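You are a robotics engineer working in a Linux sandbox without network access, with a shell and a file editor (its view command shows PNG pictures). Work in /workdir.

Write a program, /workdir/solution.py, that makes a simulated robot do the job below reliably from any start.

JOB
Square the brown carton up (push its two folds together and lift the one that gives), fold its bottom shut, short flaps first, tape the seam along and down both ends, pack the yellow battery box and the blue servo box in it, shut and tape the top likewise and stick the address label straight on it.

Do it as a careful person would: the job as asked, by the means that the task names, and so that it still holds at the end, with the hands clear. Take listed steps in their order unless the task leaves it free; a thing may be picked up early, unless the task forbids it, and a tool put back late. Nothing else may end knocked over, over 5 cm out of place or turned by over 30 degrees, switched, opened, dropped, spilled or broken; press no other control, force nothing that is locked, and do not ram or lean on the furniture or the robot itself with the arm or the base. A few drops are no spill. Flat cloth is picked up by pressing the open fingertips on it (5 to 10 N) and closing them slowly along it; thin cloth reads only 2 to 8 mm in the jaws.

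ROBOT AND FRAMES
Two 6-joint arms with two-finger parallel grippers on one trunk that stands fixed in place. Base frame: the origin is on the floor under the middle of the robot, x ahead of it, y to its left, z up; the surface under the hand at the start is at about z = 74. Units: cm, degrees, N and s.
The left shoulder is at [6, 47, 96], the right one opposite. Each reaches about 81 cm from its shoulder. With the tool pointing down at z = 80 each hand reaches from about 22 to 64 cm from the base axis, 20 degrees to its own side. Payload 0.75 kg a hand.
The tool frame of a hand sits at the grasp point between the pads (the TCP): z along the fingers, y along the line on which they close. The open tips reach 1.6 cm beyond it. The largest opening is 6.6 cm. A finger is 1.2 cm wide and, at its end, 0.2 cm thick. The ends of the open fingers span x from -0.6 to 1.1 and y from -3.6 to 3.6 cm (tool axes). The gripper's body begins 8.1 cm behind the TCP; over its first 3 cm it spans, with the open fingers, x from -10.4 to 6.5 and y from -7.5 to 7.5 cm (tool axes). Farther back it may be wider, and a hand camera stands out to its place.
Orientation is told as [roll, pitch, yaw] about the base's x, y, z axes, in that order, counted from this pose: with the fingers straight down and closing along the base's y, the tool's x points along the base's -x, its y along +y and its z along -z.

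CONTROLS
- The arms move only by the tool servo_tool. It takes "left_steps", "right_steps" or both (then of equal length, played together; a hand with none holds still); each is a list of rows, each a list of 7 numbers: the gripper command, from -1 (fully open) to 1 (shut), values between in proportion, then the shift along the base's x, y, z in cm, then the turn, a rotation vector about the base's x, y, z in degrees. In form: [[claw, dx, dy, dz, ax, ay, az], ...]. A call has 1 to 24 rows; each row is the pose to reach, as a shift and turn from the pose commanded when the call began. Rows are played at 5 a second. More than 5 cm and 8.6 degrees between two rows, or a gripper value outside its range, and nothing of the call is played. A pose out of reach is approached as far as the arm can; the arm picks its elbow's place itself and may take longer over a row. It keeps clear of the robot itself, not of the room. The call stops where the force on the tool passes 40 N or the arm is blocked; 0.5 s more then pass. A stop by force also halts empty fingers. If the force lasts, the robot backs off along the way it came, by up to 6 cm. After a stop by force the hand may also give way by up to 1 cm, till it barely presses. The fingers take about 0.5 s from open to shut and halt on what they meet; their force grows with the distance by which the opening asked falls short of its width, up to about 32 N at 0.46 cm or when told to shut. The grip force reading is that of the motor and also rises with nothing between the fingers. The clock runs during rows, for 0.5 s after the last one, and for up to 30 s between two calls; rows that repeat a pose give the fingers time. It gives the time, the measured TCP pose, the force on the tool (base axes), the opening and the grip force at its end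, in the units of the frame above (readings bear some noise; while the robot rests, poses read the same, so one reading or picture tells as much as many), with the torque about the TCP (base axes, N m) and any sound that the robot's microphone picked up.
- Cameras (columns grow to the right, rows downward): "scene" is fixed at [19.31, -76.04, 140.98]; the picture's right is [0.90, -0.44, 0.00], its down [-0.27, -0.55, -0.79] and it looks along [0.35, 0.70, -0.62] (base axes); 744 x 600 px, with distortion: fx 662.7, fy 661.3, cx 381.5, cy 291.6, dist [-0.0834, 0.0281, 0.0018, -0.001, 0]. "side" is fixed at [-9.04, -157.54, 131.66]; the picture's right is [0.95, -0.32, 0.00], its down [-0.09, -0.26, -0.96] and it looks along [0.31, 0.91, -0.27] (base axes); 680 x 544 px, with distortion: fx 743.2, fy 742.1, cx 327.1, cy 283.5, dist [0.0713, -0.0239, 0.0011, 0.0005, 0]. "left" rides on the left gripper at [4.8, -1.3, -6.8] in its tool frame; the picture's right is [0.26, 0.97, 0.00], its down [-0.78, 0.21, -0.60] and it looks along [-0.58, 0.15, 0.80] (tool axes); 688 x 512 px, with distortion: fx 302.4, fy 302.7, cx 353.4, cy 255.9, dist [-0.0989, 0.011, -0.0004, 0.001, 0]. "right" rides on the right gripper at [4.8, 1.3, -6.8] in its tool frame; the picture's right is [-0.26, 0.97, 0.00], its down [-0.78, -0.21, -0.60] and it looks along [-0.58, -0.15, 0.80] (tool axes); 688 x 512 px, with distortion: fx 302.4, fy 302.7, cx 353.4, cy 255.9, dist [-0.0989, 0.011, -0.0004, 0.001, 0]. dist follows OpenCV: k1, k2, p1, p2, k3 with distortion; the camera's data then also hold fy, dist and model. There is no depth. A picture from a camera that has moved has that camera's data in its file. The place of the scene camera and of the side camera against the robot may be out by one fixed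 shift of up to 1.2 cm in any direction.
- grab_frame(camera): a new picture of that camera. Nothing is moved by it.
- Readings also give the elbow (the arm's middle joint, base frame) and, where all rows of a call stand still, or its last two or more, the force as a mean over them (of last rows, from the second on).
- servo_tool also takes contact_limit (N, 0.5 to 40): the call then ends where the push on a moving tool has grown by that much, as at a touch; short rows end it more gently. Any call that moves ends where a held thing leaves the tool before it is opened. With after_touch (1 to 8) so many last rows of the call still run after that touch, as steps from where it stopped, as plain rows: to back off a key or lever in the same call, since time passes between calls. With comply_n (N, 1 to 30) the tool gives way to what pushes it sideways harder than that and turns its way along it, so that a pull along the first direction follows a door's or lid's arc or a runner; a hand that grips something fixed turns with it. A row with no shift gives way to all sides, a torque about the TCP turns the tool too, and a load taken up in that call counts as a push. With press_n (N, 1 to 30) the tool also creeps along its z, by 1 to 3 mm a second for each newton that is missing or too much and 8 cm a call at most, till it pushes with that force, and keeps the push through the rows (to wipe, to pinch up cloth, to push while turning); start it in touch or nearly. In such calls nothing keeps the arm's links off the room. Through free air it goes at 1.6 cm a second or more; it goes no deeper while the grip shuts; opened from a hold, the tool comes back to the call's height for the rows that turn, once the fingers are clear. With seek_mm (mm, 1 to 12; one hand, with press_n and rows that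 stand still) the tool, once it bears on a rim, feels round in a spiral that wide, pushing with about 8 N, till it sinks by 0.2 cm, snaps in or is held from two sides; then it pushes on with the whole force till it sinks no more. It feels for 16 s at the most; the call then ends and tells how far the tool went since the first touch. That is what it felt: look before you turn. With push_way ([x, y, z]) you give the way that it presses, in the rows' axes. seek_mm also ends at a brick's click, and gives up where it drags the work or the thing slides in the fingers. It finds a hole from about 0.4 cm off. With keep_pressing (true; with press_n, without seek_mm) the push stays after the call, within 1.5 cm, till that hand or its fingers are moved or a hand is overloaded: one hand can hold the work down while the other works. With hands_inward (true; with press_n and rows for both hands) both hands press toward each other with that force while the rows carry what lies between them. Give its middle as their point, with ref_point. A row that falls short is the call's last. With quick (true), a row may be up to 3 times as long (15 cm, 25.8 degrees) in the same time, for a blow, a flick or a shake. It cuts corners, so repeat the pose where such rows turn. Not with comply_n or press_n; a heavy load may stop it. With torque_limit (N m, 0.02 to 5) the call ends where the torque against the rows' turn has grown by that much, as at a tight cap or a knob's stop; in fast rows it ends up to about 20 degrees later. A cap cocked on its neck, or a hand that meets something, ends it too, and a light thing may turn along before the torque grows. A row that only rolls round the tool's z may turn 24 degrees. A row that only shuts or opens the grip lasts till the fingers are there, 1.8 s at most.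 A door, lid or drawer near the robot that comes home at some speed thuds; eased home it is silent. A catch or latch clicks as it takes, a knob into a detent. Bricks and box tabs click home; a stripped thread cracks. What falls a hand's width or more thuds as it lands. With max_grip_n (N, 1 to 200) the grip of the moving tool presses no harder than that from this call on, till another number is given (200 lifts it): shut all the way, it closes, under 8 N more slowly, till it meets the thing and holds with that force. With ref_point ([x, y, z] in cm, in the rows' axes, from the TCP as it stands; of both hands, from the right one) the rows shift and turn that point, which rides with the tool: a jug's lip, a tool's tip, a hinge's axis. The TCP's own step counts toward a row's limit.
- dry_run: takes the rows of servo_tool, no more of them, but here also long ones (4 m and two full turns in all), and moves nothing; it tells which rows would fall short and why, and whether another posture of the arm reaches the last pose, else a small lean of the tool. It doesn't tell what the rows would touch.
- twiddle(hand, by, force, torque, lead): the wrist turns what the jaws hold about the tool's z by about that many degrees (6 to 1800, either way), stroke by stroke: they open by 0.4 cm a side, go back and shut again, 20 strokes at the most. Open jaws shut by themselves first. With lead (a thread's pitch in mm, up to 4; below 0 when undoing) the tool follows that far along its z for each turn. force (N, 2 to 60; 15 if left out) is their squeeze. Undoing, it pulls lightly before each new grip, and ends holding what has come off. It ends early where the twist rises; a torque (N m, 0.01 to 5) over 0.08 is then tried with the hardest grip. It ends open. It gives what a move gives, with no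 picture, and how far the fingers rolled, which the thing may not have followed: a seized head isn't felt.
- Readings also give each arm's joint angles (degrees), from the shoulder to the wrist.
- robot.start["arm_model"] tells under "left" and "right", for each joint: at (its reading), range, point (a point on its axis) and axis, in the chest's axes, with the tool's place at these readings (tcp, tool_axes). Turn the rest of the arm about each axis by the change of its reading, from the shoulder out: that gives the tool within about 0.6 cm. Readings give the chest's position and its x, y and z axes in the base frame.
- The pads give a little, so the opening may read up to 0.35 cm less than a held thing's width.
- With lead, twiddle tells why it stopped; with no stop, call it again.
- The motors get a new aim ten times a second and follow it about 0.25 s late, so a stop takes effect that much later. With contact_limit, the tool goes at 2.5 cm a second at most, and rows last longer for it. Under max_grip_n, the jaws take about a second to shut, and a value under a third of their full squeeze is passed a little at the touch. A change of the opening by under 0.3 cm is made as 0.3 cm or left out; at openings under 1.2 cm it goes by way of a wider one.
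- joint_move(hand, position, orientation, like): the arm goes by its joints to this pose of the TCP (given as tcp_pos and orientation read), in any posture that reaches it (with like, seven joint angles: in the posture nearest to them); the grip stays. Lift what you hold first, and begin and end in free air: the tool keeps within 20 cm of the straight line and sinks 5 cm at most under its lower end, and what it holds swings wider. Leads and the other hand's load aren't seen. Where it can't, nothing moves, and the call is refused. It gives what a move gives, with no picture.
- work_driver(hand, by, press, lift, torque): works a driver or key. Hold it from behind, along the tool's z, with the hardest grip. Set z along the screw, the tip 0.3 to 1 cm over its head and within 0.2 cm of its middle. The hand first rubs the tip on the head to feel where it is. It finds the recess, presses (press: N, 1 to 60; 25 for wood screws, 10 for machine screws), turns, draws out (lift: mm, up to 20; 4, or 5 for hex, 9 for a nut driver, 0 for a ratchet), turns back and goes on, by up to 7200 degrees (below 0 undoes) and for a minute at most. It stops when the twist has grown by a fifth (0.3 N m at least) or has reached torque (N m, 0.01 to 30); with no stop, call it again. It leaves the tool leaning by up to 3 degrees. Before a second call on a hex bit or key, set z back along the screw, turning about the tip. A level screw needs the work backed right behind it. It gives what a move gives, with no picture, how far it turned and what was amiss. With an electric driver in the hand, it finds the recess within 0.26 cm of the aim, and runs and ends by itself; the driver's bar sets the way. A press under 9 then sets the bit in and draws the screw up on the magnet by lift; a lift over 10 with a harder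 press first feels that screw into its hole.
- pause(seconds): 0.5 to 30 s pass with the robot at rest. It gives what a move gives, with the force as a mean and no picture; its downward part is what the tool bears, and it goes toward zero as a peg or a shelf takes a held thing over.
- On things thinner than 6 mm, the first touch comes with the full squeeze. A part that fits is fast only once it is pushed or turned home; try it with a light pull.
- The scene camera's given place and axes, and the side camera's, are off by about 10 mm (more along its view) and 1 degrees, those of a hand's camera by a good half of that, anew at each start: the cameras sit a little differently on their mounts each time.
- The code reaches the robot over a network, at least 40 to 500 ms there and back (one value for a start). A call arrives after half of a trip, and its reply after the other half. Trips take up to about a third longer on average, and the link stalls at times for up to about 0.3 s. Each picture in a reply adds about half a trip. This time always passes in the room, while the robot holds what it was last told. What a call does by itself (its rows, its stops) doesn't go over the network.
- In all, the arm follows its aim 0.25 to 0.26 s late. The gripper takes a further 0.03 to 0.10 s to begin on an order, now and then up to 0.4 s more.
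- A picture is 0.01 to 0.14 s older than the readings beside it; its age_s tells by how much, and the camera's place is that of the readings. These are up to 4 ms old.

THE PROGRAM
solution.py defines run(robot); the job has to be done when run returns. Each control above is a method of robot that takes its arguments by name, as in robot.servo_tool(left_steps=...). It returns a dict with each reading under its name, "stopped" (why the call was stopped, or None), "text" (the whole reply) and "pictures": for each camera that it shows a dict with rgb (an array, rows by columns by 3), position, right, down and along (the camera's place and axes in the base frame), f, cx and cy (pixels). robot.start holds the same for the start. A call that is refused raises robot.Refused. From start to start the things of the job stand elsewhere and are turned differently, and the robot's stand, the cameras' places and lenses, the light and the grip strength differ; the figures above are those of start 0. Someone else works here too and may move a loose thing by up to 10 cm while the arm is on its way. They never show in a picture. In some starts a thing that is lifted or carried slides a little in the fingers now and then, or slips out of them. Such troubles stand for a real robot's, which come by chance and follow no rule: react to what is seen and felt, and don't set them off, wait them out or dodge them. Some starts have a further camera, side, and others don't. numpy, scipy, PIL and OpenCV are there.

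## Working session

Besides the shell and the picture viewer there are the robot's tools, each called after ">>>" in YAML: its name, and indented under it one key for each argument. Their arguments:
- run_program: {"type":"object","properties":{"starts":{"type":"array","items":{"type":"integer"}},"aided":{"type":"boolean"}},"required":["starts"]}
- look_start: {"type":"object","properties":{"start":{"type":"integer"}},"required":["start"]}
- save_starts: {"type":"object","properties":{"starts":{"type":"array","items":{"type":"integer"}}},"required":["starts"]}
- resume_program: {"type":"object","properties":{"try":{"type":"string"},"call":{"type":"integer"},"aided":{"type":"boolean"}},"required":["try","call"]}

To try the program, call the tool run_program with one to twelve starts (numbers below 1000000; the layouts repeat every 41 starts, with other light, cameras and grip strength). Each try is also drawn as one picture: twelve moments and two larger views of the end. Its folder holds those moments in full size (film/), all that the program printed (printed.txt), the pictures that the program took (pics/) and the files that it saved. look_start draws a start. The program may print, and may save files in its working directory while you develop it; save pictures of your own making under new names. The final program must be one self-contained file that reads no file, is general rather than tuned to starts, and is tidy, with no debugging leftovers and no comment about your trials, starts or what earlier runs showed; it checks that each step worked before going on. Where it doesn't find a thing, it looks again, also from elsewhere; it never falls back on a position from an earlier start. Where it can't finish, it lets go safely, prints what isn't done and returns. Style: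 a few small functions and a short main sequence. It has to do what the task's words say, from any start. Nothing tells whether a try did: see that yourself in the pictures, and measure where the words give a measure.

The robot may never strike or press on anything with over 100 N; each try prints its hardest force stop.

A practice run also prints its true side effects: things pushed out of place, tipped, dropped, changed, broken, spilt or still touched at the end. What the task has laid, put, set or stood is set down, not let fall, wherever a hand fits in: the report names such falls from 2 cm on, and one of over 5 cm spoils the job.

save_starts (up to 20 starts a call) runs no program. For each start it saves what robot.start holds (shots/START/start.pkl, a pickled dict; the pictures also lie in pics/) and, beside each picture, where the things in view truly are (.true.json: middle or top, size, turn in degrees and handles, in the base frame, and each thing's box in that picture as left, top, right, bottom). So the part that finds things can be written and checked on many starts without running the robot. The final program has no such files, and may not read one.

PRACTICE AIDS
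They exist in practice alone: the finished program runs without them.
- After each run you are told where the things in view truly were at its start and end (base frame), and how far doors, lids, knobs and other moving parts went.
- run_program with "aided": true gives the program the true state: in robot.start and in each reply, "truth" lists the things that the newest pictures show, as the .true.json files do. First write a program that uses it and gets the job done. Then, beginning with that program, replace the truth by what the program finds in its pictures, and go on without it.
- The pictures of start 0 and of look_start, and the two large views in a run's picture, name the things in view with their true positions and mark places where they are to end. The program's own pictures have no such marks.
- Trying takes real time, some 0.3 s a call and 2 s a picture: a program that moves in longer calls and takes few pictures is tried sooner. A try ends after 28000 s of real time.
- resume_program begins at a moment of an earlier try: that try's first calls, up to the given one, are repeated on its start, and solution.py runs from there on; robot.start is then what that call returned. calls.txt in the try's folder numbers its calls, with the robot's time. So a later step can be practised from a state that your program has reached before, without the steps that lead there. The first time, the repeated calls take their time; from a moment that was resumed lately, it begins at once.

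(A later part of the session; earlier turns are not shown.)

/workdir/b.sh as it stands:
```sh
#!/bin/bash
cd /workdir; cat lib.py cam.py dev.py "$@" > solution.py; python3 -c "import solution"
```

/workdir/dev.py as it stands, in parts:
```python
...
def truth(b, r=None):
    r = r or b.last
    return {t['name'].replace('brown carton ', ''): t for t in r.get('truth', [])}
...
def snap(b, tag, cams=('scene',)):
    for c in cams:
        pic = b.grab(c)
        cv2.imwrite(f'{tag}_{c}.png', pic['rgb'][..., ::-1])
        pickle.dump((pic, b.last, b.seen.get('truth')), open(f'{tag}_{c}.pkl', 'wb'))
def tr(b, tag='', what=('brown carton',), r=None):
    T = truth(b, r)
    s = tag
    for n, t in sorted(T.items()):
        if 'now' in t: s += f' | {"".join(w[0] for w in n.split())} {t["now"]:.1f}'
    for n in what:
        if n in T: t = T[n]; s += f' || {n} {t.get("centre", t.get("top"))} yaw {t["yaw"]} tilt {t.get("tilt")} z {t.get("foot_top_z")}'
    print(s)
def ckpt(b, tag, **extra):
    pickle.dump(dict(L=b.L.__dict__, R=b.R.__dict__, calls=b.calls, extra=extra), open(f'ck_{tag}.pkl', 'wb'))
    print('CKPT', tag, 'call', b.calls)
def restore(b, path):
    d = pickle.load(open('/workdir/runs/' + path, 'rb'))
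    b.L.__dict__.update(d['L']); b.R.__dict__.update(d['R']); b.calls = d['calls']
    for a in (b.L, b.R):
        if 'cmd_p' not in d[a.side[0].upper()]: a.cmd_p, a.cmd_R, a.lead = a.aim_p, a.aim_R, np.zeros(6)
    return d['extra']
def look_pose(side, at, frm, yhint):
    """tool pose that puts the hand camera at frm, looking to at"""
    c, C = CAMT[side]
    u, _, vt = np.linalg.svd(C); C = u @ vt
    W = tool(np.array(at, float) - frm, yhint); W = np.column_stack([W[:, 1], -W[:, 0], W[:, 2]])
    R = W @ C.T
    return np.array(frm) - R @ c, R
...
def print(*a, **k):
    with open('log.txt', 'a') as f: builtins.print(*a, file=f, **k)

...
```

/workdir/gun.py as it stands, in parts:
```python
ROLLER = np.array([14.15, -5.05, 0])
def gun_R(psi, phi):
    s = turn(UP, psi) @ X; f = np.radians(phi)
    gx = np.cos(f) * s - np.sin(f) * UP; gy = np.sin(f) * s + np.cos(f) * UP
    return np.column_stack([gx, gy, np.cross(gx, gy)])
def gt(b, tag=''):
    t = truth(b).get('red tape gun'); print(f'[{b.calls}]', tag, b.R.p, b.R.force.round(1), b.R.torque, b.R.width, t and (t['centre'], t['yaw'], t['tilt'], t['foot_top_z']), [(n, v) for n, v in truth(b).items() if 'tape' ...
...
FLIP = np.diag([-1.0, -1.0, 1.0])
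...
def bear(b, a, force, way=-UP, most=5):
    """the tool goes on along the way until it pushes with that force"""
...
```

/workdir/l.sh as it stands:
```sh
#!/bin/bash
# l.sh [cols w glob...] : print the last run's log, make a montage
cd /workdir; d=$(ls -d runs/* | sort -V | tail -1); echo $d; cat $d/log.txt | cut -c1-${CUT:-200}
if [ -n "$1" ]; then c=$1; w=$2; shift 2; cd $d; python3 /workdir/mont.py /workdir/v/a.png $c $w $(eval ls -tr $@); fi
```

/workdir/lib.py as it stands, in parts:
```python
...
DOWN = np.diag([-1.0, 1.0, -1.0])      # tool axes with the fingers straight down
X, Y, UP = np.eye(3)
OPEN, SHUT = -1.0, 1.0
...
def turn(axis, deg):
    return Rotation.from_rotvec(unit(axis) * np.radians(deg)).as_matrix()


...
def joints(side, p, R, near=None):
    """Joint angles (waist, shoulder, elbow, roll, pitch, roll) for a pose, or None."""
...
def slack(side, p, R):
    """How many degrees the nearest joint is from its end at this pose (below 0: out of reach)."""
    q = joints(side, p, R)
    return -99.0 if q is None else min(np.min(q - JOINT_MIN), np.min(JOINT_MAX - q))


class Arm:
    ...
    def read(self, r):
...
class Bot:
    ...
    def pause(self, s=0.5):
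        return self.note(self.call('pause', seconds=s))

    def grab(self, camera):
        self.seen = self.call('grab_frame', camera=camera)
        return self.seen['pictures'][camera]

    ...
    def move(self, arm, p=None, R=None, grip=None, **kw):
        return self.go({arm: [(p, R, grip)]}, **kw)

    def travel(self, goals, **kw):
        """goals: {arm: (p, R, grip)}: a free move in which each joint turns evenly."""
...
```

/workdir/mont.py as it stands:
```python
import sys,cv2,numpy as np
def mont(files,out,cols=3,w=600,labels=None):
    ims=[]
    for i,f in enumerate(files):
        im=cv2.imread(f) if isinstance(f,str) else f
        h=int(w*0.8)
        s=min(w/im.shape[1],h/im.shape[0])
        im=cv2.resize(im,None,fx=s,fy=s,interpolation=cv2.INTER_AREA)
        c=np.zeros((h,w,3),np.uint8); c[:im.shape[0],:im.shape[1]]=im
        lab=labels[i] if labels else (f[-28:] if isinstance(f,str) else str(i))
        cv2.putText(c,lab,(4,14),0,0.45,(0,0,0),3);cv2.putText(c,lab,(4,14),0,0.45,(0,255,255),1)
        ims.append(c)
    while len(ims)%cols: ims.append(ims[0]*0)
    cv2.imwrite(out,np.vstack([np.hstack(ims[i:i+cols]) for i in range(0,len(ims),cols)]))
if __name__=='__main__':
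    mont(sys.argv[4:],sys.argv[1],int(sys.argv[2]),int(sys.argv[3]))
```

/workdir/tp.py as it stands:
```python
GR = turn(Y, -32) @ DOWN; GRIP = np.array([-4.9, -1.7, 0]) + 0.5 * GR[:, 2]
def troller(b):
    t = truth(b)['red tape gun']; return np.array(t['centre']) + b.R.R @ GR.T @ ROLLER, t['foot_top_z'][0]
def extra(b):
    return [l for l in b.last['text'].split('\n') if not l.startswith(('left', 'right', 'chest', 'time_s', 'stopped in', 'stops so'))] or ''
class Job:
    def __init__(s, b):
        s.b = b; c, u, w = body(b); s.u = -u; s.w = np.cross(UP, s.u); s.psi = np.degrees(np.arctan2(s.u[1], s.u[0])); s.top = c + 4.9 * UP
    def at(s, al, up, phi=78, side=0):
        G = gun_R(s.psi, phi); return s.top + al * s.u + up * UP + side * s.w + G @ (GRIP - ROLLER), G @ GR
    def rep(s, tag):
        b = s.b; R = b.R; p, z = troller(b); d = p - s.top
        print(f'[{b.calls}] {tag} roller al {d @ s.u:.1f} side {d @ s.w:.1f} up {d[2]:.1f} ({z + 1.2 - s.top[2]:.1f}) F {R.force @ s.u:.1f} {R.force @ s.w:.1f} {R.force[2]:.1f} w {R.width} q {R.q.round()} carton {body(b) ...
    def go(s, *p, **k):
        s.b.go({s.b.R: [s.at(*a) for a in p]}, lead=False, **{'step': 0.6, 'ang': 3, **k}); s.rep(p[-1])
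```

>>> resume_program:
  try: "059_start13"
  call: 279
  aided: true

```text
start 13: the program ran to its end; ended at 608 s after 23 calls; force stops 0; side effects: parcel gun is still touched; picture: runs/061_start13/film.png
truly, at the start (base frame, cm): brown carton middle [37.1, 2.3, 74.2], turned -90.0 degrees; yellow battery box middle [39.3, 23.6, 75.7], turned -106.0 degrees; brown carton inside top [33.2, 2.3, 81.3], turned -90.0 degrees; blue servo box middle [30.3, 22.1, 75.4], turned 24.0 degrees; address label middle [51.9, 19.0, 81.5], turned -102.0 degrees; brown carton back bottom flap middle [29.0, -11.7, 75.1], turned to 0.0 degrees (shut 90.0, open 0.0); brown carton back wall middle [37.1, -11.7, 75.1], turned to 178.0 degrees (shut 90.0, open 0.0); brown carton right bottom flap middle [29.4, -14.7, 74.4], turned to -0.0 degrees (shut 90.0, open 0.0); brown carton front bottom flap middle [29.0, 2.3, 74.2], turned to 0.0 degrees (shut 90.0, open 0.0); brown carton left bottom flap middle [29.4, 5.3, 74.8], turned to 0.0 degrees (shut 90.0, open 0.0); brown carton right wall middle [37.2, -14.8, 74.4], turned to 2.0 degrees (shut 90.0, open 0.0); brown carton left wall middle [37.1, 5.3, 74.8], turned to 2.0 degrees (shut 90.0, open 0.0); brown carton back top flap middle [45.3, -11.7, 75.1], turned to 0.0 degrees (shut 90.0, open 0.0); brown carton right top flap middle [44.9, -14.7, 74.4], turned to -0.0 degrees (shut 90.0, open 0.0); brown carton front top flap middle [45.3, 2.3, 74.2], turned to 0.0 degrees (shut 90.0, open 0.0); brown carton left top flap middle [44.9, 5.3, 74.8], turned to 0.0 degrees (shut 90.0, open 0.0)
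truly, at the end (base frame, cm): brown carton middle [37.5, -4.8, 85.6], turned 173.0 degrees; yellow battery box middle [39.3, 23.6, 75.7], turned -106.0 degrees; brown carton inside top [36.7, -11.9, 89.6], turned 173.0 degrees; blue servo box middle [30.3, 22.1, 75.4], turned 24.0 degrees; address label middle [51.9, 19.0, 81.5], turned -102.0 degrees; red tape gun middle [24.8, -28.7, 111.6], turned 1.0 degrees; brown carton right wall middle [26.3, -10.7, 85.6], turned to 87.4 degrees (shut 90.0, open 0.0); brown carton right bottom flap middle [29.7, -11.3, 89.2], turned to 99.6 degrees (shut 90.0, open 0.0); brown carton front bottom flap middle [37.1, -8.4, 90.2], turned to 90.1 degrees (shut 90.0, open 0.0); brown carton right top flap middle [26.3, -10.7, 77.9], turned to 1.1 degrees (shut 90.0, open 0.0); brown carton back bottom flap middle [35.6, -15.5, 90.2], turned to 90.6 degrees (shut 90.0, open 0.0); brown carton front top flap middle [37.5, -4.9, 77.5], turned to 0.5 degrees (shut 90.0, open 0.0); brown carton back wall middle [35.2, -19.0, 85.6], turned to 92.6 degrees (shut 90.0, open 0.0); brown carton left bottom flap middle [43.0, -12.6, 89.6], turned to 94.1 degrees (shut 90.0, open 0.0); brown carton back top flap middle [35.2, -19.1, 77.5], turned to -1.6 degrees (shut 90.0, open 0.0); brown carton left wall middle [46.5, -13.2, 85.6], turned to 87.4 degrees (shut 90.0, open 0.0)
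truly, parts that move: brown carton back bottom flap turns from 90 (shut) to 0 (open) degrees: 0 at the start, 0 to 90.7 on the way, 90.6 at the end; brown carton back wall turns from 90 (shut) to 0 (open) degrees: 178 at the start, 92.6 to 178 on the way, 92.6 at the end; brown carton right bottom flap turns from 90 (shut) to 0 (open) degrees: -0 at the start, -0 to 102.2 on the way, 99.6 at the end; brown carton front bottom flap turns from 90 (shut) to 0 (open) degrees: 0 at the start, 0 to 90.1 on the way, 90.1 at the end; brown carton left bottom flap turns from 90 (shut) to 0 (open) degrees: 0 at the start, 0 to 94.1 on the way, 94.1 at the end; brown carton right wall turns from 90 (shut) to 0 (open) degrees: 2 at the start, 2 to 87.4 on the way, 87.4 at the end; brown carton left wall turns from 90 (shut) to 0 (open) degrees: 2 at the start, 2 to 87.4 on the way, 87.4 at the end; brown carton back top flap turns from 90 (shut) to 0 (open) degrees: 0 at the start, -1.6 to 0 on the way, -1.6 at the end
```

```bash
cd /workdir; CUT=360 ./l.sh 3 560 '[abcde]*_*.png'
```

```text
runs/061_start13
REACH right 5 15 [ 22.74  -7.15 110.36] [ 0.43  0.77 -0.47] [  71.59  -17.83  120.66  -32.01   18.1  -176.29]
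STOP 282 out of reach ['right hand out of reach, approached as far as the arm can: row 6 (row 6: joint 6 at its end (1 is at the shoulder); short by 0.6 cm and 2.0 degrees)']
[282] (-9, 1.8, 35) roller al -7.9 side 0.7 up 1.1 (0.6) F 2.9 6.5 0.0 w 2.18 q [ 70. -17. 118. -24.  19. 175.] carton [ 37.1  -10.85  85.6 ] 
CKPT a call 283
REACH right 0 19 [ 22.76  -6.49 110.79] [ 0.43  0.77 -0.47] [  71.93  -16.78  118.84  -31.22   18.96 -178.16]
STOP 284 out of reach ['right hand out of reach, approached as far as the arm can: row 1 (row 1: joint 6 at its end (1 is at the shoulder); short by 0.4 cm and 1.0 degrees)']
[284] (-10.5, 1.3, 35) roller al -7.9 side 0.7 up 1.0 (0.6) F 1.4 8.4 2.3 w 2.16 q [ 71. -17. 118. -26.  19. 176.] carton [ 37.1  -10.85  85.6 ] 
REACH right 0 21 [ 22.54  -6.56 110.69] [ 0.43  0.77 -0.47] [  72.34  -17.01  119.29  -32.56   18.9  -177.17]
STOP 285 out of reach ['right hand out of reach, approached as far as the arm can: row 1 (row 1: joint 6 at its end (1 is at the shoulder); short by 0.4 cm and 1.0 degrees)']
[285] (-11.5, 0, 35) roller al -7.8 side 0.6 up 1.1 (0.6) F 0.0 7.6 2.0 w 2.16 q [ 71. -17. 119. -25.  18. 175.] carton [ 37.1  -10.85  85.6 ] 
REACH right 0 22 [ 22.47  -6.54 110.59] [ 0.42  0.78 -0.47] [  72.24  -17.03  119.58  -32.12   18.33 -178.35]
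STOP 286 out of reach ['right hand out of reach, approached as far as the arm can: row 1 (row 1: joint 6 at its end (1 is at the shoulder); short by 0.4 cm and 1.0 degrees)']
[286] (-11, -1.5, 35) roller al -7.9 side 0.6 up 1.1 (0.6) F 1.8 7.6 2.3 w 2.16 q [ 71. -17. 119. -25.  18. 175.] carton [ 37.1  -10.85  85.6 ] 
REACH right 0 22 [ 22.42  -6.59 110.49] [ 0.42  0.78 -0.47] [  72.17  -17.14  119.89  -31.87   17.98 -179.  ]
STOP 287 out of reach ['right hand out of reach, approached as far as the arm can: row 1 (row 1: joint 6 at its end (1 is at the shoulder); short by 0.5 cm and 1.0 degrees)']
[287] (-10, -3, 35) roller al -7.8 side 0.6 up 1.1 (0.6) F 0.5 7.6 3.2 w 2.16 q [ 71. -17. 119. -27.  18. 176.] carton [ 37.1  -10.85  85.6 ] 
REACH right 0 25 [ 22.32  -6.57 110.35] [ 0.42  0.78 -0.46] [  72.52  -17.13  120.26  -34.04   17.8  -177.29]
STOP 288 out of reach ['right hand out of reach, approached as far as the arm can: row 2 (row 2: joint 6 at its end (1 is at the shoulder); short by 0.8 cm and 1.0 degrees)']
[288] (-10, -5, 35) roller al -7.6 side 0.6 up 1.1 (0.6) F -0.4 6.6 3.7 w 2.16 q [ 71. -17. 120. -27.  18. 174.] carton [ 37.1  -10.85  85.6 ] 
REACH right 0 26 [ 22.1   -6.61 110.16] [ 0.42  0.78 -0.46] [  72.54  -17.29  120.73  -33.05   17.26 -179.71]
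STOP 289 out of reach ['right hand out of reach, approached as far as the arm can: row 2 (row 2: joint 6 at its end (1 is at the shoulder); short by 0.8 cm and 1.0 degrees)']
[289] (-10, -6.5, 35) roller al -7.3 side 0.6 up 1.1 (0.5) F -0.2 5.3 4.2 w 2.16 q [ 71. -18. 120. -28.  17. 175.] carton [ 37.1  -10.85  85.6 ] 
CKPT b call 290
REACH right 0 29 [ 22.05  -6.72 110.15] [ 0.42  0.78 -0.46] [  72.64  -17.59  121.28  -34.77   16.8  -178.17]
STOP 291 out of reach ['right hand out of reach, approached as far as the arm can: row 1 (row 1: joint 6 at its end (1 is at the shoulder); short by 0.4 cm and 1.0 degrees)']
[291] (-13, -6.5, 35) roller al -7.3 side 0.6 up 1.0 (0.5) F -0.8 6.9 6.4 w 2.16 q [ 72. -18. 121. -29.  17. 175.] carton [ 37.1  -10.85  85.6 ] 
REACH right 0 33 [ 21.97  -6.72 110.06] [ 0.42  0.79 -0.46] [  72.68  -17.63  121.56  -35.08   16.43 -178.55]
STOP 293 out of reach ['right hand out of reach, approached as far as the arm can: row 1 (row 1: joint 6 at its end (1 is at the shoulder); short by 0.4 cm and 1.0 degrees)']
[293] (-15, -8, 35) roller al -7.2 side 0.7 up 1.0 (0.5) F 1.2 5.6 6.7 w 2.16 q [ 72. -18. 121. -29.  16. 176.] carton [ 37.1  -10.85  85.6 ] 
REACH right 0 24 [ 21.8   -6.7  110.11] [ 0.41  0.79 -0.46] [  72.94  -17.73  121.53  -35.01   16.6  -178.51]
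STOP 294 out of reach ['right hand out of reach, approached as far as the arm can: row 2 (row 2: joint 6 at its end (1 is at the shoulder); short by 0.8 cm and 1.0 degrees)']
[294] (-17, -5, 50) roller al -7.2 side 0.7 up 1.1 (0.5) F 0.4 5.0 3.9 w 2.16 q [ 72. -18. 121. -28.  16. 173.] carton [ 37.1  -10.85  85.6 ] 
REACH right 0 15 [ 21.51  -6.68 110.64] [ 0.4   0.79 -0.46] [ 73.02 -18.16 120.83 -31.09  17.23 176.99]
STOP 295 out of reach ['right hand out of reach, approached as far as the arm can: row 2 (row 2: joint 6 at its end (1 is at the shoulder); short by 0.7 cm and 1.0 degrees)']
[295] (-17, 6, 60) roller al -7.4 side 0.3 up 1.0 (0.6) F 1.8 1.7 0.2 w 2.16 q [ 73. -18. 121. -29.  17. 174.] carton [ 37.1  -10.85  85.6 ] 
[299] (-10, 8, 78, -20) roller al -11.0 side -20.3 up 6.0 (5.9) F 1.2 1.3 -8.0 w 2.16 q [ 18. -47. 123.  46.  68. 114.] carton [ 37.1  -10.85  85.6 ] ['heard: rip, snap']
```

View /workdir/v/a.png

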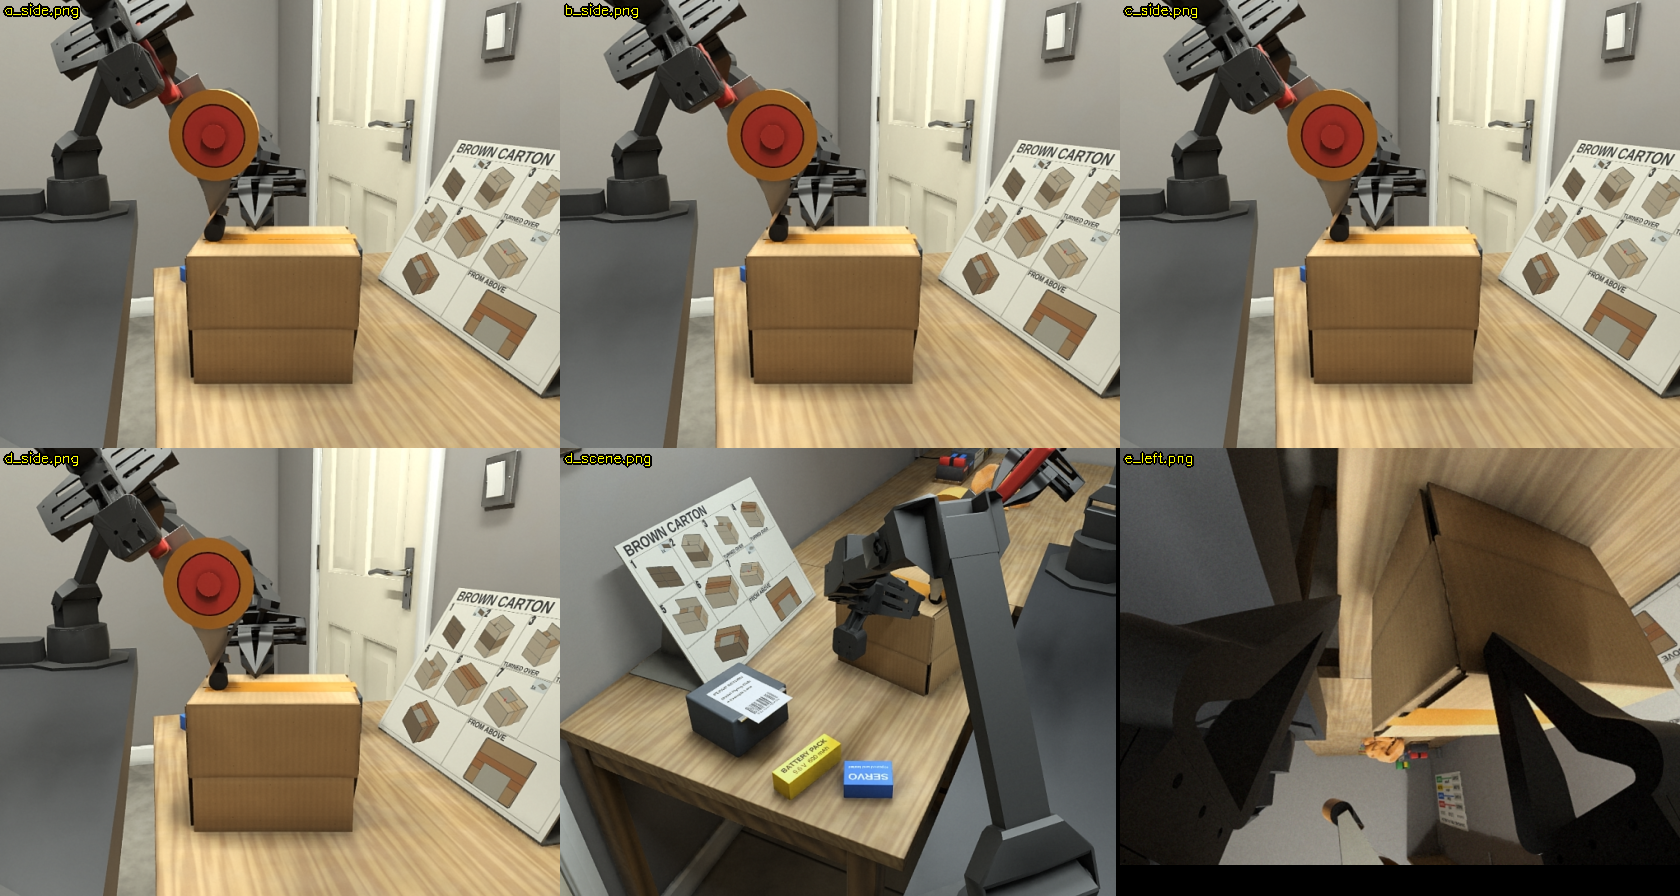

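```bash
cd /workdir
cat > k2.py <<'E'
exec(open('lib.py').read()); exec(open('gun.py').read())
np.set_printoptions(precision=1, suppress=True, linewidth=200)
def path(c, psi, ztop, pivot, flip, pe, branch=0):
    GR = turn(Y, -pivot) @ DOWN @ (FLIP if flip else np.eye(3)); GRIP = np.array([-4.9, -1.7, 0]) + 0.5 * GR[:, 2]
    s = turn(UP, psi) @ X; top = np.array([*c, ztop])
    pts = [(14, -6, 78), (11.5, -6, 78), (11.5, 1, 78), (5, 1, 70), (0, 1, 60), (-5, 1, (60 + pe) / 2), (-11.5, 1, pe), (-11.5, -6, pe), (-14, -6, pe)]
    qs = []; q = None
    for a, b_ in zip(pts, pts[1:]):
        for t in np.linspace(0, 1, 6):
            al, up, phi = np.array(a) * (1 - t) + t * np.array(b_)
            G = gun_R(psi, phi); p = top + al * s + up * UP + G @ (GRIP - ROLLER)
            qq = joints('right', p, G @ GR, q)
            if qq is None: return None
            if q is None and branch: qq = (qq + [0, 0, 0, 180, -2 * qq[4], 180] + 180) % 360 - 180
            if q is not None: qq = q + (qq - q + 180) % 360 - 180
            q = qq; qs.append(q)
    return np.array(qs)
if __name__ == '__main__':
  for flip, pivot in ((0, 32), (1, 43), (0, 0), (1, 0)):
    for psi in (-40, -20, 0, 20):
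        for zt in (90.5, 83.8):
            qs = path((38, -11), psi, zt, pivot, flip, 30)
            print(flip, pivot, psi, zt, None if qs is None else ' '.join(f'[{a:4.0f} {b:4.0f}]' for a, b in zip(qs.min(0), qs.max(0))))
E
python3 k2.py
```

```text
0 32 -40 90.5 [  28   99] [  -7   35] [  85  114] [ -84   55] [  12   72] [ 104  236]
0 32 -40 83.8 [  28   99] [  -3   43] [  86  121] [   8  153] [ -71   13] [   9  154]
0 32 -20 90.5 [  24  105] [ -12   15] [  92  123] [ -22  134] [ -61   40] [  13  170]
0 32 -20 83.8 [  24  105] [  -6   25] [ 101  129] [  64   83] [ -63   34] [  63   86]
0 32 0 90.5 [  24  107] [ -25   25] [  75  151] [  52  141] [ -52   60] [ -11   92]
0 32 0 83.8 [  24  107] [ -16   29] [  84  153] [   0  155] [ -64   54] [ -25  130]
0 32 20 90.5 [  27   74] [ -48   40] [  50  172] [  57  166] [  20   81] [ -54   89]
0 32 20 83.8 [  27   74] [ -31   43] [  60  176] [  59  172] [  37   76] [ -64   78]
1 43 -40 90.5 [  31   99] [  -4   40] [  72  106] [ -73   15] [  25   81] [ -35   46]
1 43 -40 83.8 [  31   99] [  -1   47] [  74  114] [ -75   27] [  12   78] [ -48   54]
1 43 -20 90.5 [  27  107] [  -9   18] [  84  115] [ -86   38] [  30   66] [ -70   60]
1 43 -20 83.8 [  27  107] [  -5   27] [  95  122] [ -91   50] [  17   66] [ -84   72]
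1 43 0 90.5 [  27  111] [ -23   25] [  68  145] [-105   45] [  17   64] [ -85   71]
1 43 0 83.8 [  27  111] [ -16   28] [  79  148] [-116   52] [   4   60] [ -96   91]
1 43 20 90.5 [  29   97] [ -49   39] [  43  169] [-154   60] [   4   83] [-126   93]
1 43 20 83.8 [  29   97] [ -36   41] [  59  174] [ -37  117] [ -61   74] [-185  -30]
0 0 -40 90.5 [  23   94] [  -5   29] [ 109  127] [ 140  234] [  32   61] [ -99   21]
0 0 -40 83.8 [  23   94] [   4   39] [ 108  133] [ 148  229] [  47   68] [ -89   10]
0 0 -20 90.5 [  19   94] [  -8   21] [ 106  139] [ 112  206] [  39   65] [ -77   44]
0 0 -20 83.8 [  19   94] [   3   29] [ 108  141] [ 119  204] [  53   77] [ -70   31]
0 0 0 90.5 [  20   79] [ -16   34] [  84  159] [  97  169] [  51   73] [ -57   57]
0 0 0 83.8 [  20   79] [   1   41] [  86  158] [ 101  169] [  67   94] [ -61   46]
0 0 20 90.5 [  23   34] [ -18   49] [  54  165] [  91  104] [  82   87] [ -46   69]
0 0 20 83.8 [  23   34] [   2   55] [  57  162] [  91  104] [  86   92] [ -70   59]
1 0 -40 90.5 [  23   94] [  -5   29] [ 109  127] [   1  175] [ -61   50] [-198  -25]
1 0 -40 83.8 [  23   94] [   4   39] [ 108  133] [   1  176] [ -68   61] [-199  -25]
1 0 -20 90.5 [  19   94] [  -8   21] [ 106  139] [   2  174] [ -65   60] [-220  -49]
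1 0 -20 83.8 [  19   94] [   3   29] [ 108  141] [   1  175] [ -77   65] [-222  -49]
1 0 0 90.5 [  20   79] [ -16   34] [  84  159] [  97  169] [  51   73] [-237 -123]
1 0 0 83.8 [  20   79] [   1   41] [  86  158] [ 101  169] [  67   94] [-241 -134]
1 0 20 90.5 [  23   34] [ -18   49] [  54  165] [  91  104] [  82   87] [-226 -111]
1 0 20 83.8 [  23   34] [   2   55] [  57  162] [  91  104] [  86   92] [-250 -121]
```

```bash
cd /workdir
cat > e.py <<'E'
def run(robot):
    global GR, GRIP
    b = Bot(robot); L, R = b.L, b.R
    restore(b, '056_start13/ck_b.pkl'); b.pause()
    b.move(R, R.aim_p + 4 * UP - 8 * Y); b.travel({R: (np.array([40, -44, 95.]), DOWN, OPEN)}); b.grab('right'); b.pause(); gt(b, 'above')
    t = truth(b)['red tape gun']; g0 = np.array(t['centre']); G0 = turn(UP, t['yaw'])
    grip = np.array([-5.2, -1.7, -0.5]); p = g0 + G0 @ grip
    Rg = max([turn(UP, d) @ G0 @ DOWN @ FLIP for d in (0, -3, 3, -6, 6)], key=lambda r: min(slack('right', p, r), 2)); print(joints('right', p, Rg))
    b.travel({R: (p + 10 * UP, Rg, -0.5)})
    b.move(R, p, step=1); gt(b, 'down'); snap(b, 'a', ['right'])
    b.move(R, grip=SHUT); b.pause(1); gt(b, 'shut')
    for k in range(4):
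        b.move(R, R.aim_p + 7 * UP, step=1.5); gt(b, 'lifted')
    snap(b, 'b', ['right', 'side']); b.pause(); t = truth(b)['red tape gun']; pivot = t['tilt'] - 5
    GR = turn(Y, -pivot) @ DOWN @ FLIP; GRIP = np.array([-5.2, -1.7, 0]) + 0.5 * GR[:, 2]
    j = Job(b)
    b.travel({R: (*j.at(14, 7, 78, -12), SHUT)}); j.go((14, 7), step=2); gt(b, 'hang'); snap(b, 'c', ['right', 'side'])
    ckpt(b, 'a', pivot=pivot)
E
./b.sh gun.py tp.py e.py
```

```text
(no output)
```

>>> resume_program:
  try: "056_start13"
  call: 222
  aided: true

```text
start 13: the program ran to its end; ended at 533 s after 23 calls; force stops 0; side effects: parcel back bottom is still touched; parcel gun is still touched; parcel front bottom is still touched; picture: runs/062_start13/film.png
truly, at the start (base frame, cm): brown carton middle [37.1, 2.3, 74.2], turned -90.0 degrees; yellow battery box middle [39.3, 23.6, 75.7], turned -106.0 degrees; brown carton inside top [33.2, 2.3, 81.3], turned -90.0 degrees; blue servo box middle [30.3, 22.1, 75.4], turned 24.0 degrees; address label middle [51.9, 19.0, 81.5], turned -102.0 degrees; brown carton back bottom flap middle [29.0, -11.7, 75.1], turned to 0.0 degrees (shut 90.0, open 0.0); brown carton back wall middle [37.1, -11.7, 75.1], turned to 178.0 degrees (shut 90.0, open 0.0); brown carton right bottom flap middle [29.4, -14.7, 74.4], turned to -0.0 degrees (shut 90.0, open 0.0); brown carton front bottom flap middle [29.0, 2.3, 74.2], turned to 0.0 degrees (shut 90.0, open 0.0); brown carton left bottom flap middle [29.4, 5.3, 74.8], turned to 0.0 degrees (shut 90.0, open 0.0); brown carton right wall middle [37.2, -14.8, 74.4], turned to 2.0 degrees (shut 90.0, open 0.0); brown carton left wall middle [37.1, 5.3, 74.8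], turned to 2.0 degrees (shut 90.0, open 0.0); brown carton back top flap middle [45.3, -11.7, 75.1], turned to 0.0 degrees (shut 90.0, open 0.0); brown carton right top flap middle [44.9, -14.7, 74.4], turned to -0.0 degrees (shut 90.0, open 0.0); brown carton front top flap middle [45.3, 2.3, 74.2], turned to 0.0 degrees (shut 90.0, open 0.0); brown carton left top flap middle [44.9, 5.3, 74.8], turned to 0.0 degrees (shut 90.0, open 0.0)
truly, at the end (base frame, cm): brown carton middle [40.2, -5.3, 85.6], turned 161.0 degrees; yellow battery box middle [39.3, 23.6, 75.7], turned -106.0 degrees; brown carton inside top [37.9, -12.1, 89.6], turned 161.0 degrees; blue servo box middle [30.3, 22.1, 75.4], turned 24.0 degrees; address label middle [51.9, 19.0, 81.5], turned -102.0 degrees; brown carton right bottom flap middle [31.2, -10.0, 89.2], turned to 99.8 degrees (shut 90.0, open 0.0); brown carton back bottom flap middle [36.1, -15.3, 90.2], turned to 90.6 degrees (shut 90.0, open 0.0); brown carton right wall middle [27.9, -8.7, 85.6], turned to 87.2 degrees (shut 90.0, open 0.0); brown carton front bottom flap middle [39.1, -8.6, 90.4], turned to 87.1 degrees (shut 90.0, open 0.0); red tape gun middle [52.5, -16.5, 110.5], turned 10.0 degrees; brown carton back wall middle [35.0, -18.6, 85.6], turned to 92.8 degrees (shut 90.0, open 0.0); brown carton left bottom flap middle [43.9, -13.9, 89.6], turned to 94.1 degrees (shut 90.0, open 0.0); brown carton right top flap middle [28.0, -8.7, 77.9], turned to 1.1 degrees (shut 90.0, open 0.0); brown carton back top flap middle [34.9, -18.8, 77.5], turned to -2.2 degrees (shut 90.0, open 0.0); brown carton left wall middle [47.2, -15.3, 85.6], turned to 87.2 degrees (shut 90.0, open 0.0); brown carton front top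 flap middle [40.2, -5.3, 77.5], turned to 0.2 degrees (shut 90.0, open 0.0)
truly, parts that move: brown carton back bottom flap turns from 90 (shut) to 0 (open) degrees: 0 at the start, -12 to 90.6 on the way, 90.6 at the end; brown carton back wall turns from 90 (shut) to 0 (open) degrees: 178 at the start, 92 to 178 on the way, 92.8 at the end; brown carton right bottom flap turns from 90 (shut) to 0 (open) degrees: -0 at the start, -0 to 99.8 on the way, 99.8 at the end; brown carton front bottom flap turns from 90 (shut) to 0 (open) degrees: 0 at the start, -1.3 to 90.5 on the way, 87.1 at the end; brown carton left bottom flap turns from 90 (shut) to 0 (open) degrees: 0 at the start, 0 to 94.2 on the way, 94.1 at the end; brown carton right wall turns from 90 (shut) to 0 (open) degrees: 2 at the start, 2 to 88 on the way, 87.2 at the end; brown carton left wall turns from 90 (shut) to 0 (open) degrees: 2 at the start, 2 to 88 on the way, 87.2 at the end; brown carton back top flap turns from 90 (shut) to 0 (open) degrees: 0 at the start, -4.6 to 0.7 on the way, -2.2 at the end
```

```bash
cd /workdir; CUT=260 ./l.sh 3 500 '[abcde]*_*.png'
```

```text
runs/062_start13
[227] above [ 39.89 -43.93  94.95] [-6.5 -0.4 -1.7] [ 0.08 -0.19 -0.03] 6.6 ([43.0, -47.7, 76.9], -1.0, 0, [74.0, 79.8])  
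[ -4.16  20.68 127.78   0.    31.55 170.84]
[230] down [ 37.56 -49.29  76.47] [2.9 0.5 3.3] [-0.03  0.23  0.05] 4.99 ([43.0, -47.7, 76.9], -1.0, 0, [74.0, 79.8])  
[233] shut [ 37.56 -49.32  76.36] [2.1 0.9 8.2] [-0.2  -0.08 -0.09] 2.24 ([43.0, -47.6, 76.9], -1.0, 0, [74.0, 79.8])  
[234] lifted [ 37.74 -49.41  83.26] [-0.6 -0.2 -9.3] [-0.15  0.03  0.02] 2.18 ([43.2, -47.4, 81.9], 3.0, 21, [73.6, 90.1])  
[235] lifted [ 37.76 -49.39  90.21] [ 0.1 -0.1 -9.9] [-0.18  0.09  0.04] 2.16 ([42.9, -47.4, 87.4], 2.0, 37, [75.8, 99.0])  
[236] lifted [ 37.96 -49.45  97.17] [ 0.3  0.1 -9.2] [-0.14  0.12 -0.02] 2.16 ([43.0, -47.5, 94.3], 2.0, 38, [82.5, 106.1])  
[237] lifted [ 38.24 -49.49 104.16] [ 0.6 -0.4 -8.7] [-0.13  0.1   0.05] 2.16 ([43.3, -47.6, 101.2], 2.0, 38, [89.3, 113.1])  
[243] (14, 7) roller al 13.6 side 0.5 up 5.1 (4.8) F -7.0 -6.9 -8.6 w 2.16 q [ 24.   8.  78.  42.  52. -67.] carton [ 37.55 -12.    85.6 ] 
[243] hang [ 49.91 -15.59 116.52] [-8.9 -4.3 -8.6] [0.02 0.33 0.18] 2.16 ([52.4, -16.5, 110.5], 10.0, 95, [94.1, 126.9])  
CKPT a call 245
```

View /workdir/v/a.png

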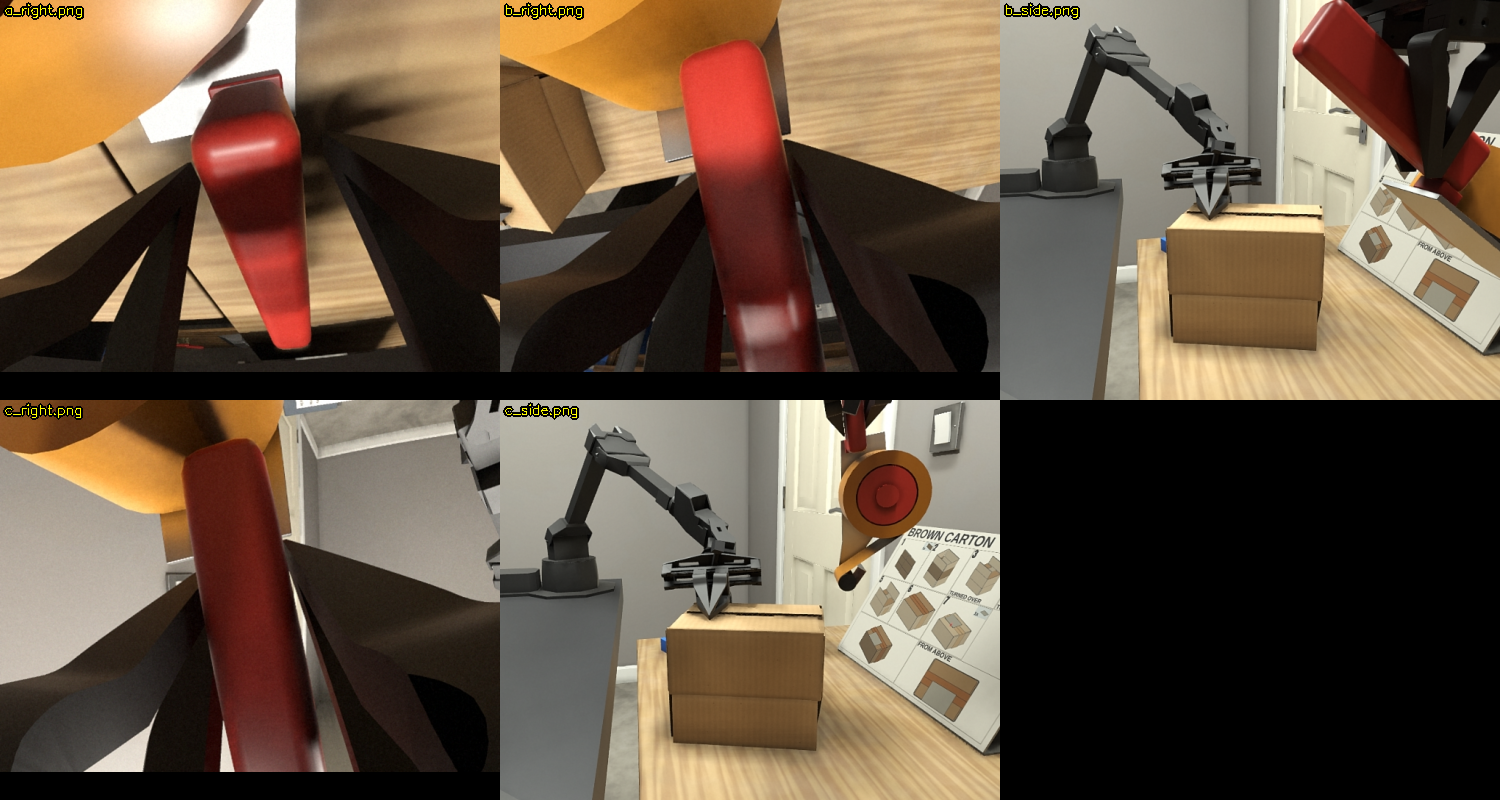

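```bash
cd /workdir
sed -i '1s/.*/GR = turn(Y, -38) @ DOWN @ FLIP; GRIP = np.array([-5.2, -1.7, 0]) + 0.5 * GR[:, 2]/' tp.py
cat > e.py <<'E'
def run(robot):
    b = Bot(robot); L, R = b.L, b.R
    restore(b, '062_start13/ck_a.pkl'); b.grab('side'); b.pause()
    j = Job(b)
    j.go((14.5, 2), (14.5, -3.5), step=1.5); gt(b)
    for al in (12, 11, 10.3): j.go((al, -3.5))
    j.go((10.3, -1.5)); j.go((10.3, 2.5)); j.go((9, 3.2), (7.5, 2)); j.go((1, 1.5, 65)); snap(b, 'a', ['left'])
    z = L.p[2]; p = L.aim_p.copy(); p[2] = z + 2; b.move(L, p, step=0.7)
    p = j.top + 0 * j.u + 5.3 * j.w - L.aim_R @ [-0.6, 0, 1.6]; p[2] = z + 2; b.move(L, p); bear(b, L, 18); tr(b, 'L aside')
    j.go((-4, 1.5, 45), step=1); j.go((-9, 1.5, 30), step=1); snap(b, 'b', ['side']); ckpt(b, 'a')
    for al, up in ((-10.5, 1.3), (-11.5, 0), (-11, -1.5), (-10, -3), (-10, -5), (-10, -6.5)):
        j.go((al, up, 30))
    snap(b, 'c', ['side']); ckpt(b, 'b')
    j.go((-13, -6.5, 30)); snap(b, 'd', ['side'])
    j.go((-15, -8, 30)); j.go((-17, -5, 50)); j.go((-17, 6, 60))
    b.move(L, L.aim_p + 9 * UP + 8 * j.w, free=True)
    c = j.top - 4.9 * UP; at_ = c - 10 * j.u + 2 * UP; frm = c - 20 * j.u + 12 * j.w + 8 * UP
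    j.go((-5, 8, 78, -20), step=2.5)
    p, Rm = look_pose('left', at_, frm, np.cross(UP, at_ - frm)); b.travel({L: (p + 6 * UP, Rm, OPEN)}); b.move(L, p); snap(b, 'e', ['left'])
E
./b.sh gun.py tp.py e.py
```

```text
(no output)
```

>>> resume_program:
  try: "062_start13"
  call: 245
  aided: true

```text
start 13: the program ran to its end; ended at 614 s after 42 calls; force stops 0; side effects: parcel gun is still touched; picture: runs/063_start13/film.png
truly, at the start (base frame, cm): brown carton middle [37.1, 2.3, 74.2], turned -90.0 degrees; yellow battery box middle [39.3, 23.6, 75.7], turned -106.0 degrees; brown carton inside top [33.2, 2.3, 81.3], turned -90.0 degrees; blue servo box middle [30.3, 22.1, 75.4], turned 24.0 degrees; address label middle [51.9, 19.0, 81.5], turned -102.0 degrees; brown carton back bottom flap middle [29.0, -11.7, 75.1], turned to 0.0 degrees (shut 90.0, open 0.0); brown carton back wall middle [37.1, -11.7, 75.1], turned to 178.0 degrees (shut 90.0, open 0.0); brown carton right bottom flap middle [29.4, -14.7, 74.4], turned to -0.0 degrees (shut 90.0, open 0.0); brown carton front bottom flap middle [29.0, 2.3, 74.2], turned to 0.0 degrees (shut 90.0, open 0.0); brown carton left bottom flap middle [29.4, 5.3, 74.8], turned to 0.0 degrees (shut 90.0, open 0.0); brown carton right wall middle [37.2, -14.8, 74.4], turned to 2.0 degrees (shut 90.0, open 0.0); brown carton left wall middle [37.1, 5.3, 74.8], turned to 2.0 degrees (shut 90.0, open 0.0); brown carton back top flap middle [45.3, -11.7, 75.1], turned to 0.0 degrees (shut 90.0, open 0.0); brown carton right top flap middle [44.9, -14.7, 74.4], turned to -0.0 degrees (shut 90.0, open 0.0); brown carton front top flap middle [45.3, 2.3, 74.2], turned to 0.0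 degrees (shut 90.0, open 0.0); brown carton left top flap middle [44.9, 5.3, 74.8], turned to 0.0 degrees (shut 90.0, open 0.0)
truly, at the end (base frame, cm): brown carton middle [39.5, -4.8, 85.6], turned 162.0 degrees; yellow battery box middle [39.3, 23.6, 75.7], turned -106.0 degrees; brown carton inside top [37.3, -11.6, 89.6], turned 162.0 degrees; blue servo box middle [30.3, 22.1, 75.4], turned 24.0 degrees; address label middle [51.9, 19.0, 81.5], turned -102.0 degrees; brown carton right wall middle [27.6, -8.5, 85.6], turned to 89.7 degrees (shut 90.0, open 0.0); red tape gun middle [27.4, -31.3, 112.0], turned -75.0 degrees; brown carton right bottom flap middle [30.9, -9.6, 89.4], turned to 97.5 degrees (shut 90.0, open 0.0); brown carton right top flap middle [27.6, -8.5, 77.9], turned to 1.1 degrees (shut 90.0, open 0.0); brown carton front bottom flap middle [38.4, -8.2, 90.2], turned to 90.8 degrees (shut 90.0, open 0.0); brown carton back bottom flap middle [36.1, -15.1, 90.2], turned to 90.8 degrees (shut 90.0, open 0.0); brown carton front top flap middle [39.5, -4.9, 77.5], turned to 0.8 degrees (shut 90.0, open 0.0); brown carton back wall middle [35.0, -18.5, 85.6], turned to 90.3 degrees (shut 90.0, open 0.0); brown carton left bottom flap middle [43.6, -13.7, 89.4], turned to 96.8 degrees (shut 90.0, open 0.0); brown carton back top flap middle [35.0, -18.6, 77.5], turned to -2.4 degrees (shut 90.0, open 0.0); brown carton left wall middle [46.9, -14.8, 85.6], turned to 89.7 degrees (shut 90.0, open 0.0)
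truly, parts that move: brown carton back bottom flap turns from 90 (shut) to 0 (open) degrees: 0 at the start, 0 to 90.9 on the way, 90.8 at the end; brown carton back wall turns from 90 (shut) to 0 (open) degrees: 178 at the start, 90.3 to 178 on the way, 90.3 at the end; brown carton right bottom flap turns from 90 (shut) to 0 (open) degrees: -0 at the start, -0 to 99.8 on the way, 97.5 at the end; brown carton front bottom flap turns from 90 (shut) to 0 (open) degrees: 0 at the start, 0 to 90.8 on the way, 90.8 at the end; brown carton left bottom flap turns from 90 (shut) to 0 (open) degrees: 0 at the start, 0 to 98.1 on the way, 96.8 at the end; brown carton right wall turns from 90 (shut) to 0 (open) degrees: 2 at the start, 2 to 89.7 on the way, 89.7 at the end; brown carton left wall turns from 90 (shut) to 0 (open) degrees: 2 at the start, 2 to 89.7 on the way, 89.7 at the end; brown carton back top flap turns from 90 (shut) to 0 (open) degrees: 0 at the start, -2.4 to 0 on the way, -2.4 at the end
```

```bash
cd /workdir; CUT=220 ./l.sh 3 560 '[abcde]*_*.png'
```

```text
runs/063_start13
[248] (14.5, -3.5) roller al 14.3 side 0.2 up -4.6 (-4.8) F 2.6 0.6 -0.5 w 2.16 q [ 25.  10.  91.  47.  42. -79.] carton [ 37.55 -12.    85.6 ] 
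[248]  [ 50.48 -15.84 106.68] [ 2.6 -0.3 -0.5] [0.   0.28 0.17] 2.16 ([52.8, -17.1, 100.8], -11.0, 91, [84.5, 117.1])  
[249] (12, -3.5) roller al 12.3 side -0.3 up -6.6 (-6.7) F 10.2 8.0 -3.1 w 2.16 q [ 27.   9.  95.  45.  39. -77.] carton [ 37.55 -12.    85.6 ] 
[250] (11, -3.5) roller al 12.1 side -0.5 up -6.4 (-6.6) F 11.3 7.4 -3.5 w 2.16 q [ 28.   8.  97.  45.  38. -78.] carton [ 37.55 -12.    85.6 ] 
[251] (10.3, -3.5) roller al 12.0 side -0.6 up -6.3 (-6.6) F 13.2 6.6 -4.7 w 2.16 q [ 28.   7.  98.  44.  37. -77.] carton [ 37.55 -12.    85.6 ] 
[252] (10.3, -1.5) roller al 11.8 side -0.9 up -5.1 (-5.4) F 5.1 1.2 -10.0 w 2.18 q [ 29.   6.  96.  41.  39. -74.] carton [ 37.55 -12.    85.6 ] 
[253] (10.3, 2.5) roller al 11.7 side -0.6 up -1.1 (-1.4) F 4.3 0.6 -9.5 w 2.18 q [ 29.   6.  89.  36.  45. -66.] carton [ 37.55 -12.    85.6 ] ['heard: rip']
[254] (7.5, 2) roller al 10.3 side -0.4 up 0.2 (-0.2) F 12.3 6.9 2.2 w 2.26 q [ 32.   2.  93.  34.  42. -64.] carton [ 37.55 -11.95  85.6 ] ['heard: rip']
[255] (1, 1.5, 65) roller al 2.7 side 0.5 up 0.8 (0.6) F 3.3 6.6 4.2 w 2.37 q [ 54. -10. 109.  -2.  25. -30.] carton [ 37.2  -11.75  85.6 ] ['heard: rip, rip']
L aside | bbf 90.9 | bw 90.3 | fbf 89.2 | ftf 0.1 | lbf 97.7 | ltf 8.1 | lw 89.7 | rbf 98.8 | rtf 1.1 | rw 89.7 || brown carton [39.5, -4.9, 85.6] yaw 162.0 tilt 90 z [81.1, 90.2]
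[267] (-4, 1.5, 45) roller al -3.2 side 0.5 up 1.4 (0.9) F 1.8 0.8 -0.4 w 2.16 q [ 83. -11. 119. -72.  37.  35.] carton [ 37.2  -11.75  85.6 ] 
[268] (-9, 1.5, 30) roller al -7.9 side -0.3 up 1.6 (1.1) F 4.2 -5.5 -4.3 w 2.16 q [102.   1. 119. -86.  59.  48.] carton [ 37.2  -11.75  85.6 ] ['heard: snap']
CKPT a call 269
[270] (-10.5, 1.3, 30) roller al -9.3 side -0.2 up 1.6 (1.1) F 4.9 -6.3 -4.4 w 2.16 q [104.   2. 118. -86.  61.  48.] carton [ 37.2  -11.75  85.6 ] 
[271] (-11.5, 0, 30) roller al -9.9 side -0.1 up 1.1 (0.6) F 5.3 -4.9 -0.6 w 2.16 q [106.   4. 118. -86.  62.  49.] carton [ 37.2  -11.75  85.6 ] 
[272] (-11, -1.5, 30) roller al -9.5 side 0.6 up 1.0 (0.6) F -2.1 -0.2 4.6 w 2.16 q [105.   5. 119. -89.  62.  51.] carton [ 37.2  -11.75  85.6 ] ['heard: rip']
[273] (-10, -3, 30) roller al -8.5 side 0.7 up 0.4 (0.6) F -2.0 0.5 5.9 w 2.21 q [104.   6. 121. -92.  61.  54.] carton [ 37.2  -11.75  85.6 ] ['heard: rip']
[274] (-10, -5, 30) roller al -8.3 side 0.9 up -0.7 (0.7) F -1.4 2.2 8.7 w 2.37 q [104.   8. 123. -94.  61.  57.] carton [ 37.2  -11.75  85.6 ] ['heard: rip']
[275] (-10, -6.5, 30) roller al -8.2 side 1.1 up -1.2 (0.6) F -2.3 2.4 9.5 w 2.47 q [104.  10. 123. -96.  62.  59.] carton [ 37.2  -11.75  85.6 ] 
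CKPT b call 276
[277] (-13, -6.5, 30) roller al -10.7 side 0.3 up -1.8 (0.5) F 6.2 -4.2 5.9 w 2.6 q [108.  13. 121. -93.  64.  59.] carton [ 37.2  -11.75  85.6 ] ['heard: rip']
[279] (-15, -8, 30) roller al -12.7 side 0.3 up -2.3 (0.4) F 3.7 -4.2 7.0 w 2.73 q [110.  17. 119. -92.  66.  59.] carton [ 37.2  -11.75  85.6 ] ['heard: rip']
[280] (-17, -5, 50) roller al -14.6 side 0.5 up -1.9 (-0.4) F -5.1 -1.7 4.5 w 2.73 q [103.   1. 118. -78.  51.  53.] carton [ 37.25 -11.65  85.6 ] 
[281] (-17, 6, 60) roller al -17.0 side -1.5 up 3.3 (2.5) F -0.9 1.9 -7.7 w 2.26 q [ 95.  -8. 102. -50.  52.  26.] carton [ 37.25 -11.65  85.6 ] ['heard: snap']
[283] (-5, 8, 78, -20) roller al -5.3 side -21.6 up 6.3 (6.3) F 0.4 1.4 -9.1 w 2.24 q [ 20. -42. 116.  35.  66. -60.] carton [ 37.25 -11.65  85.6 ] 
```

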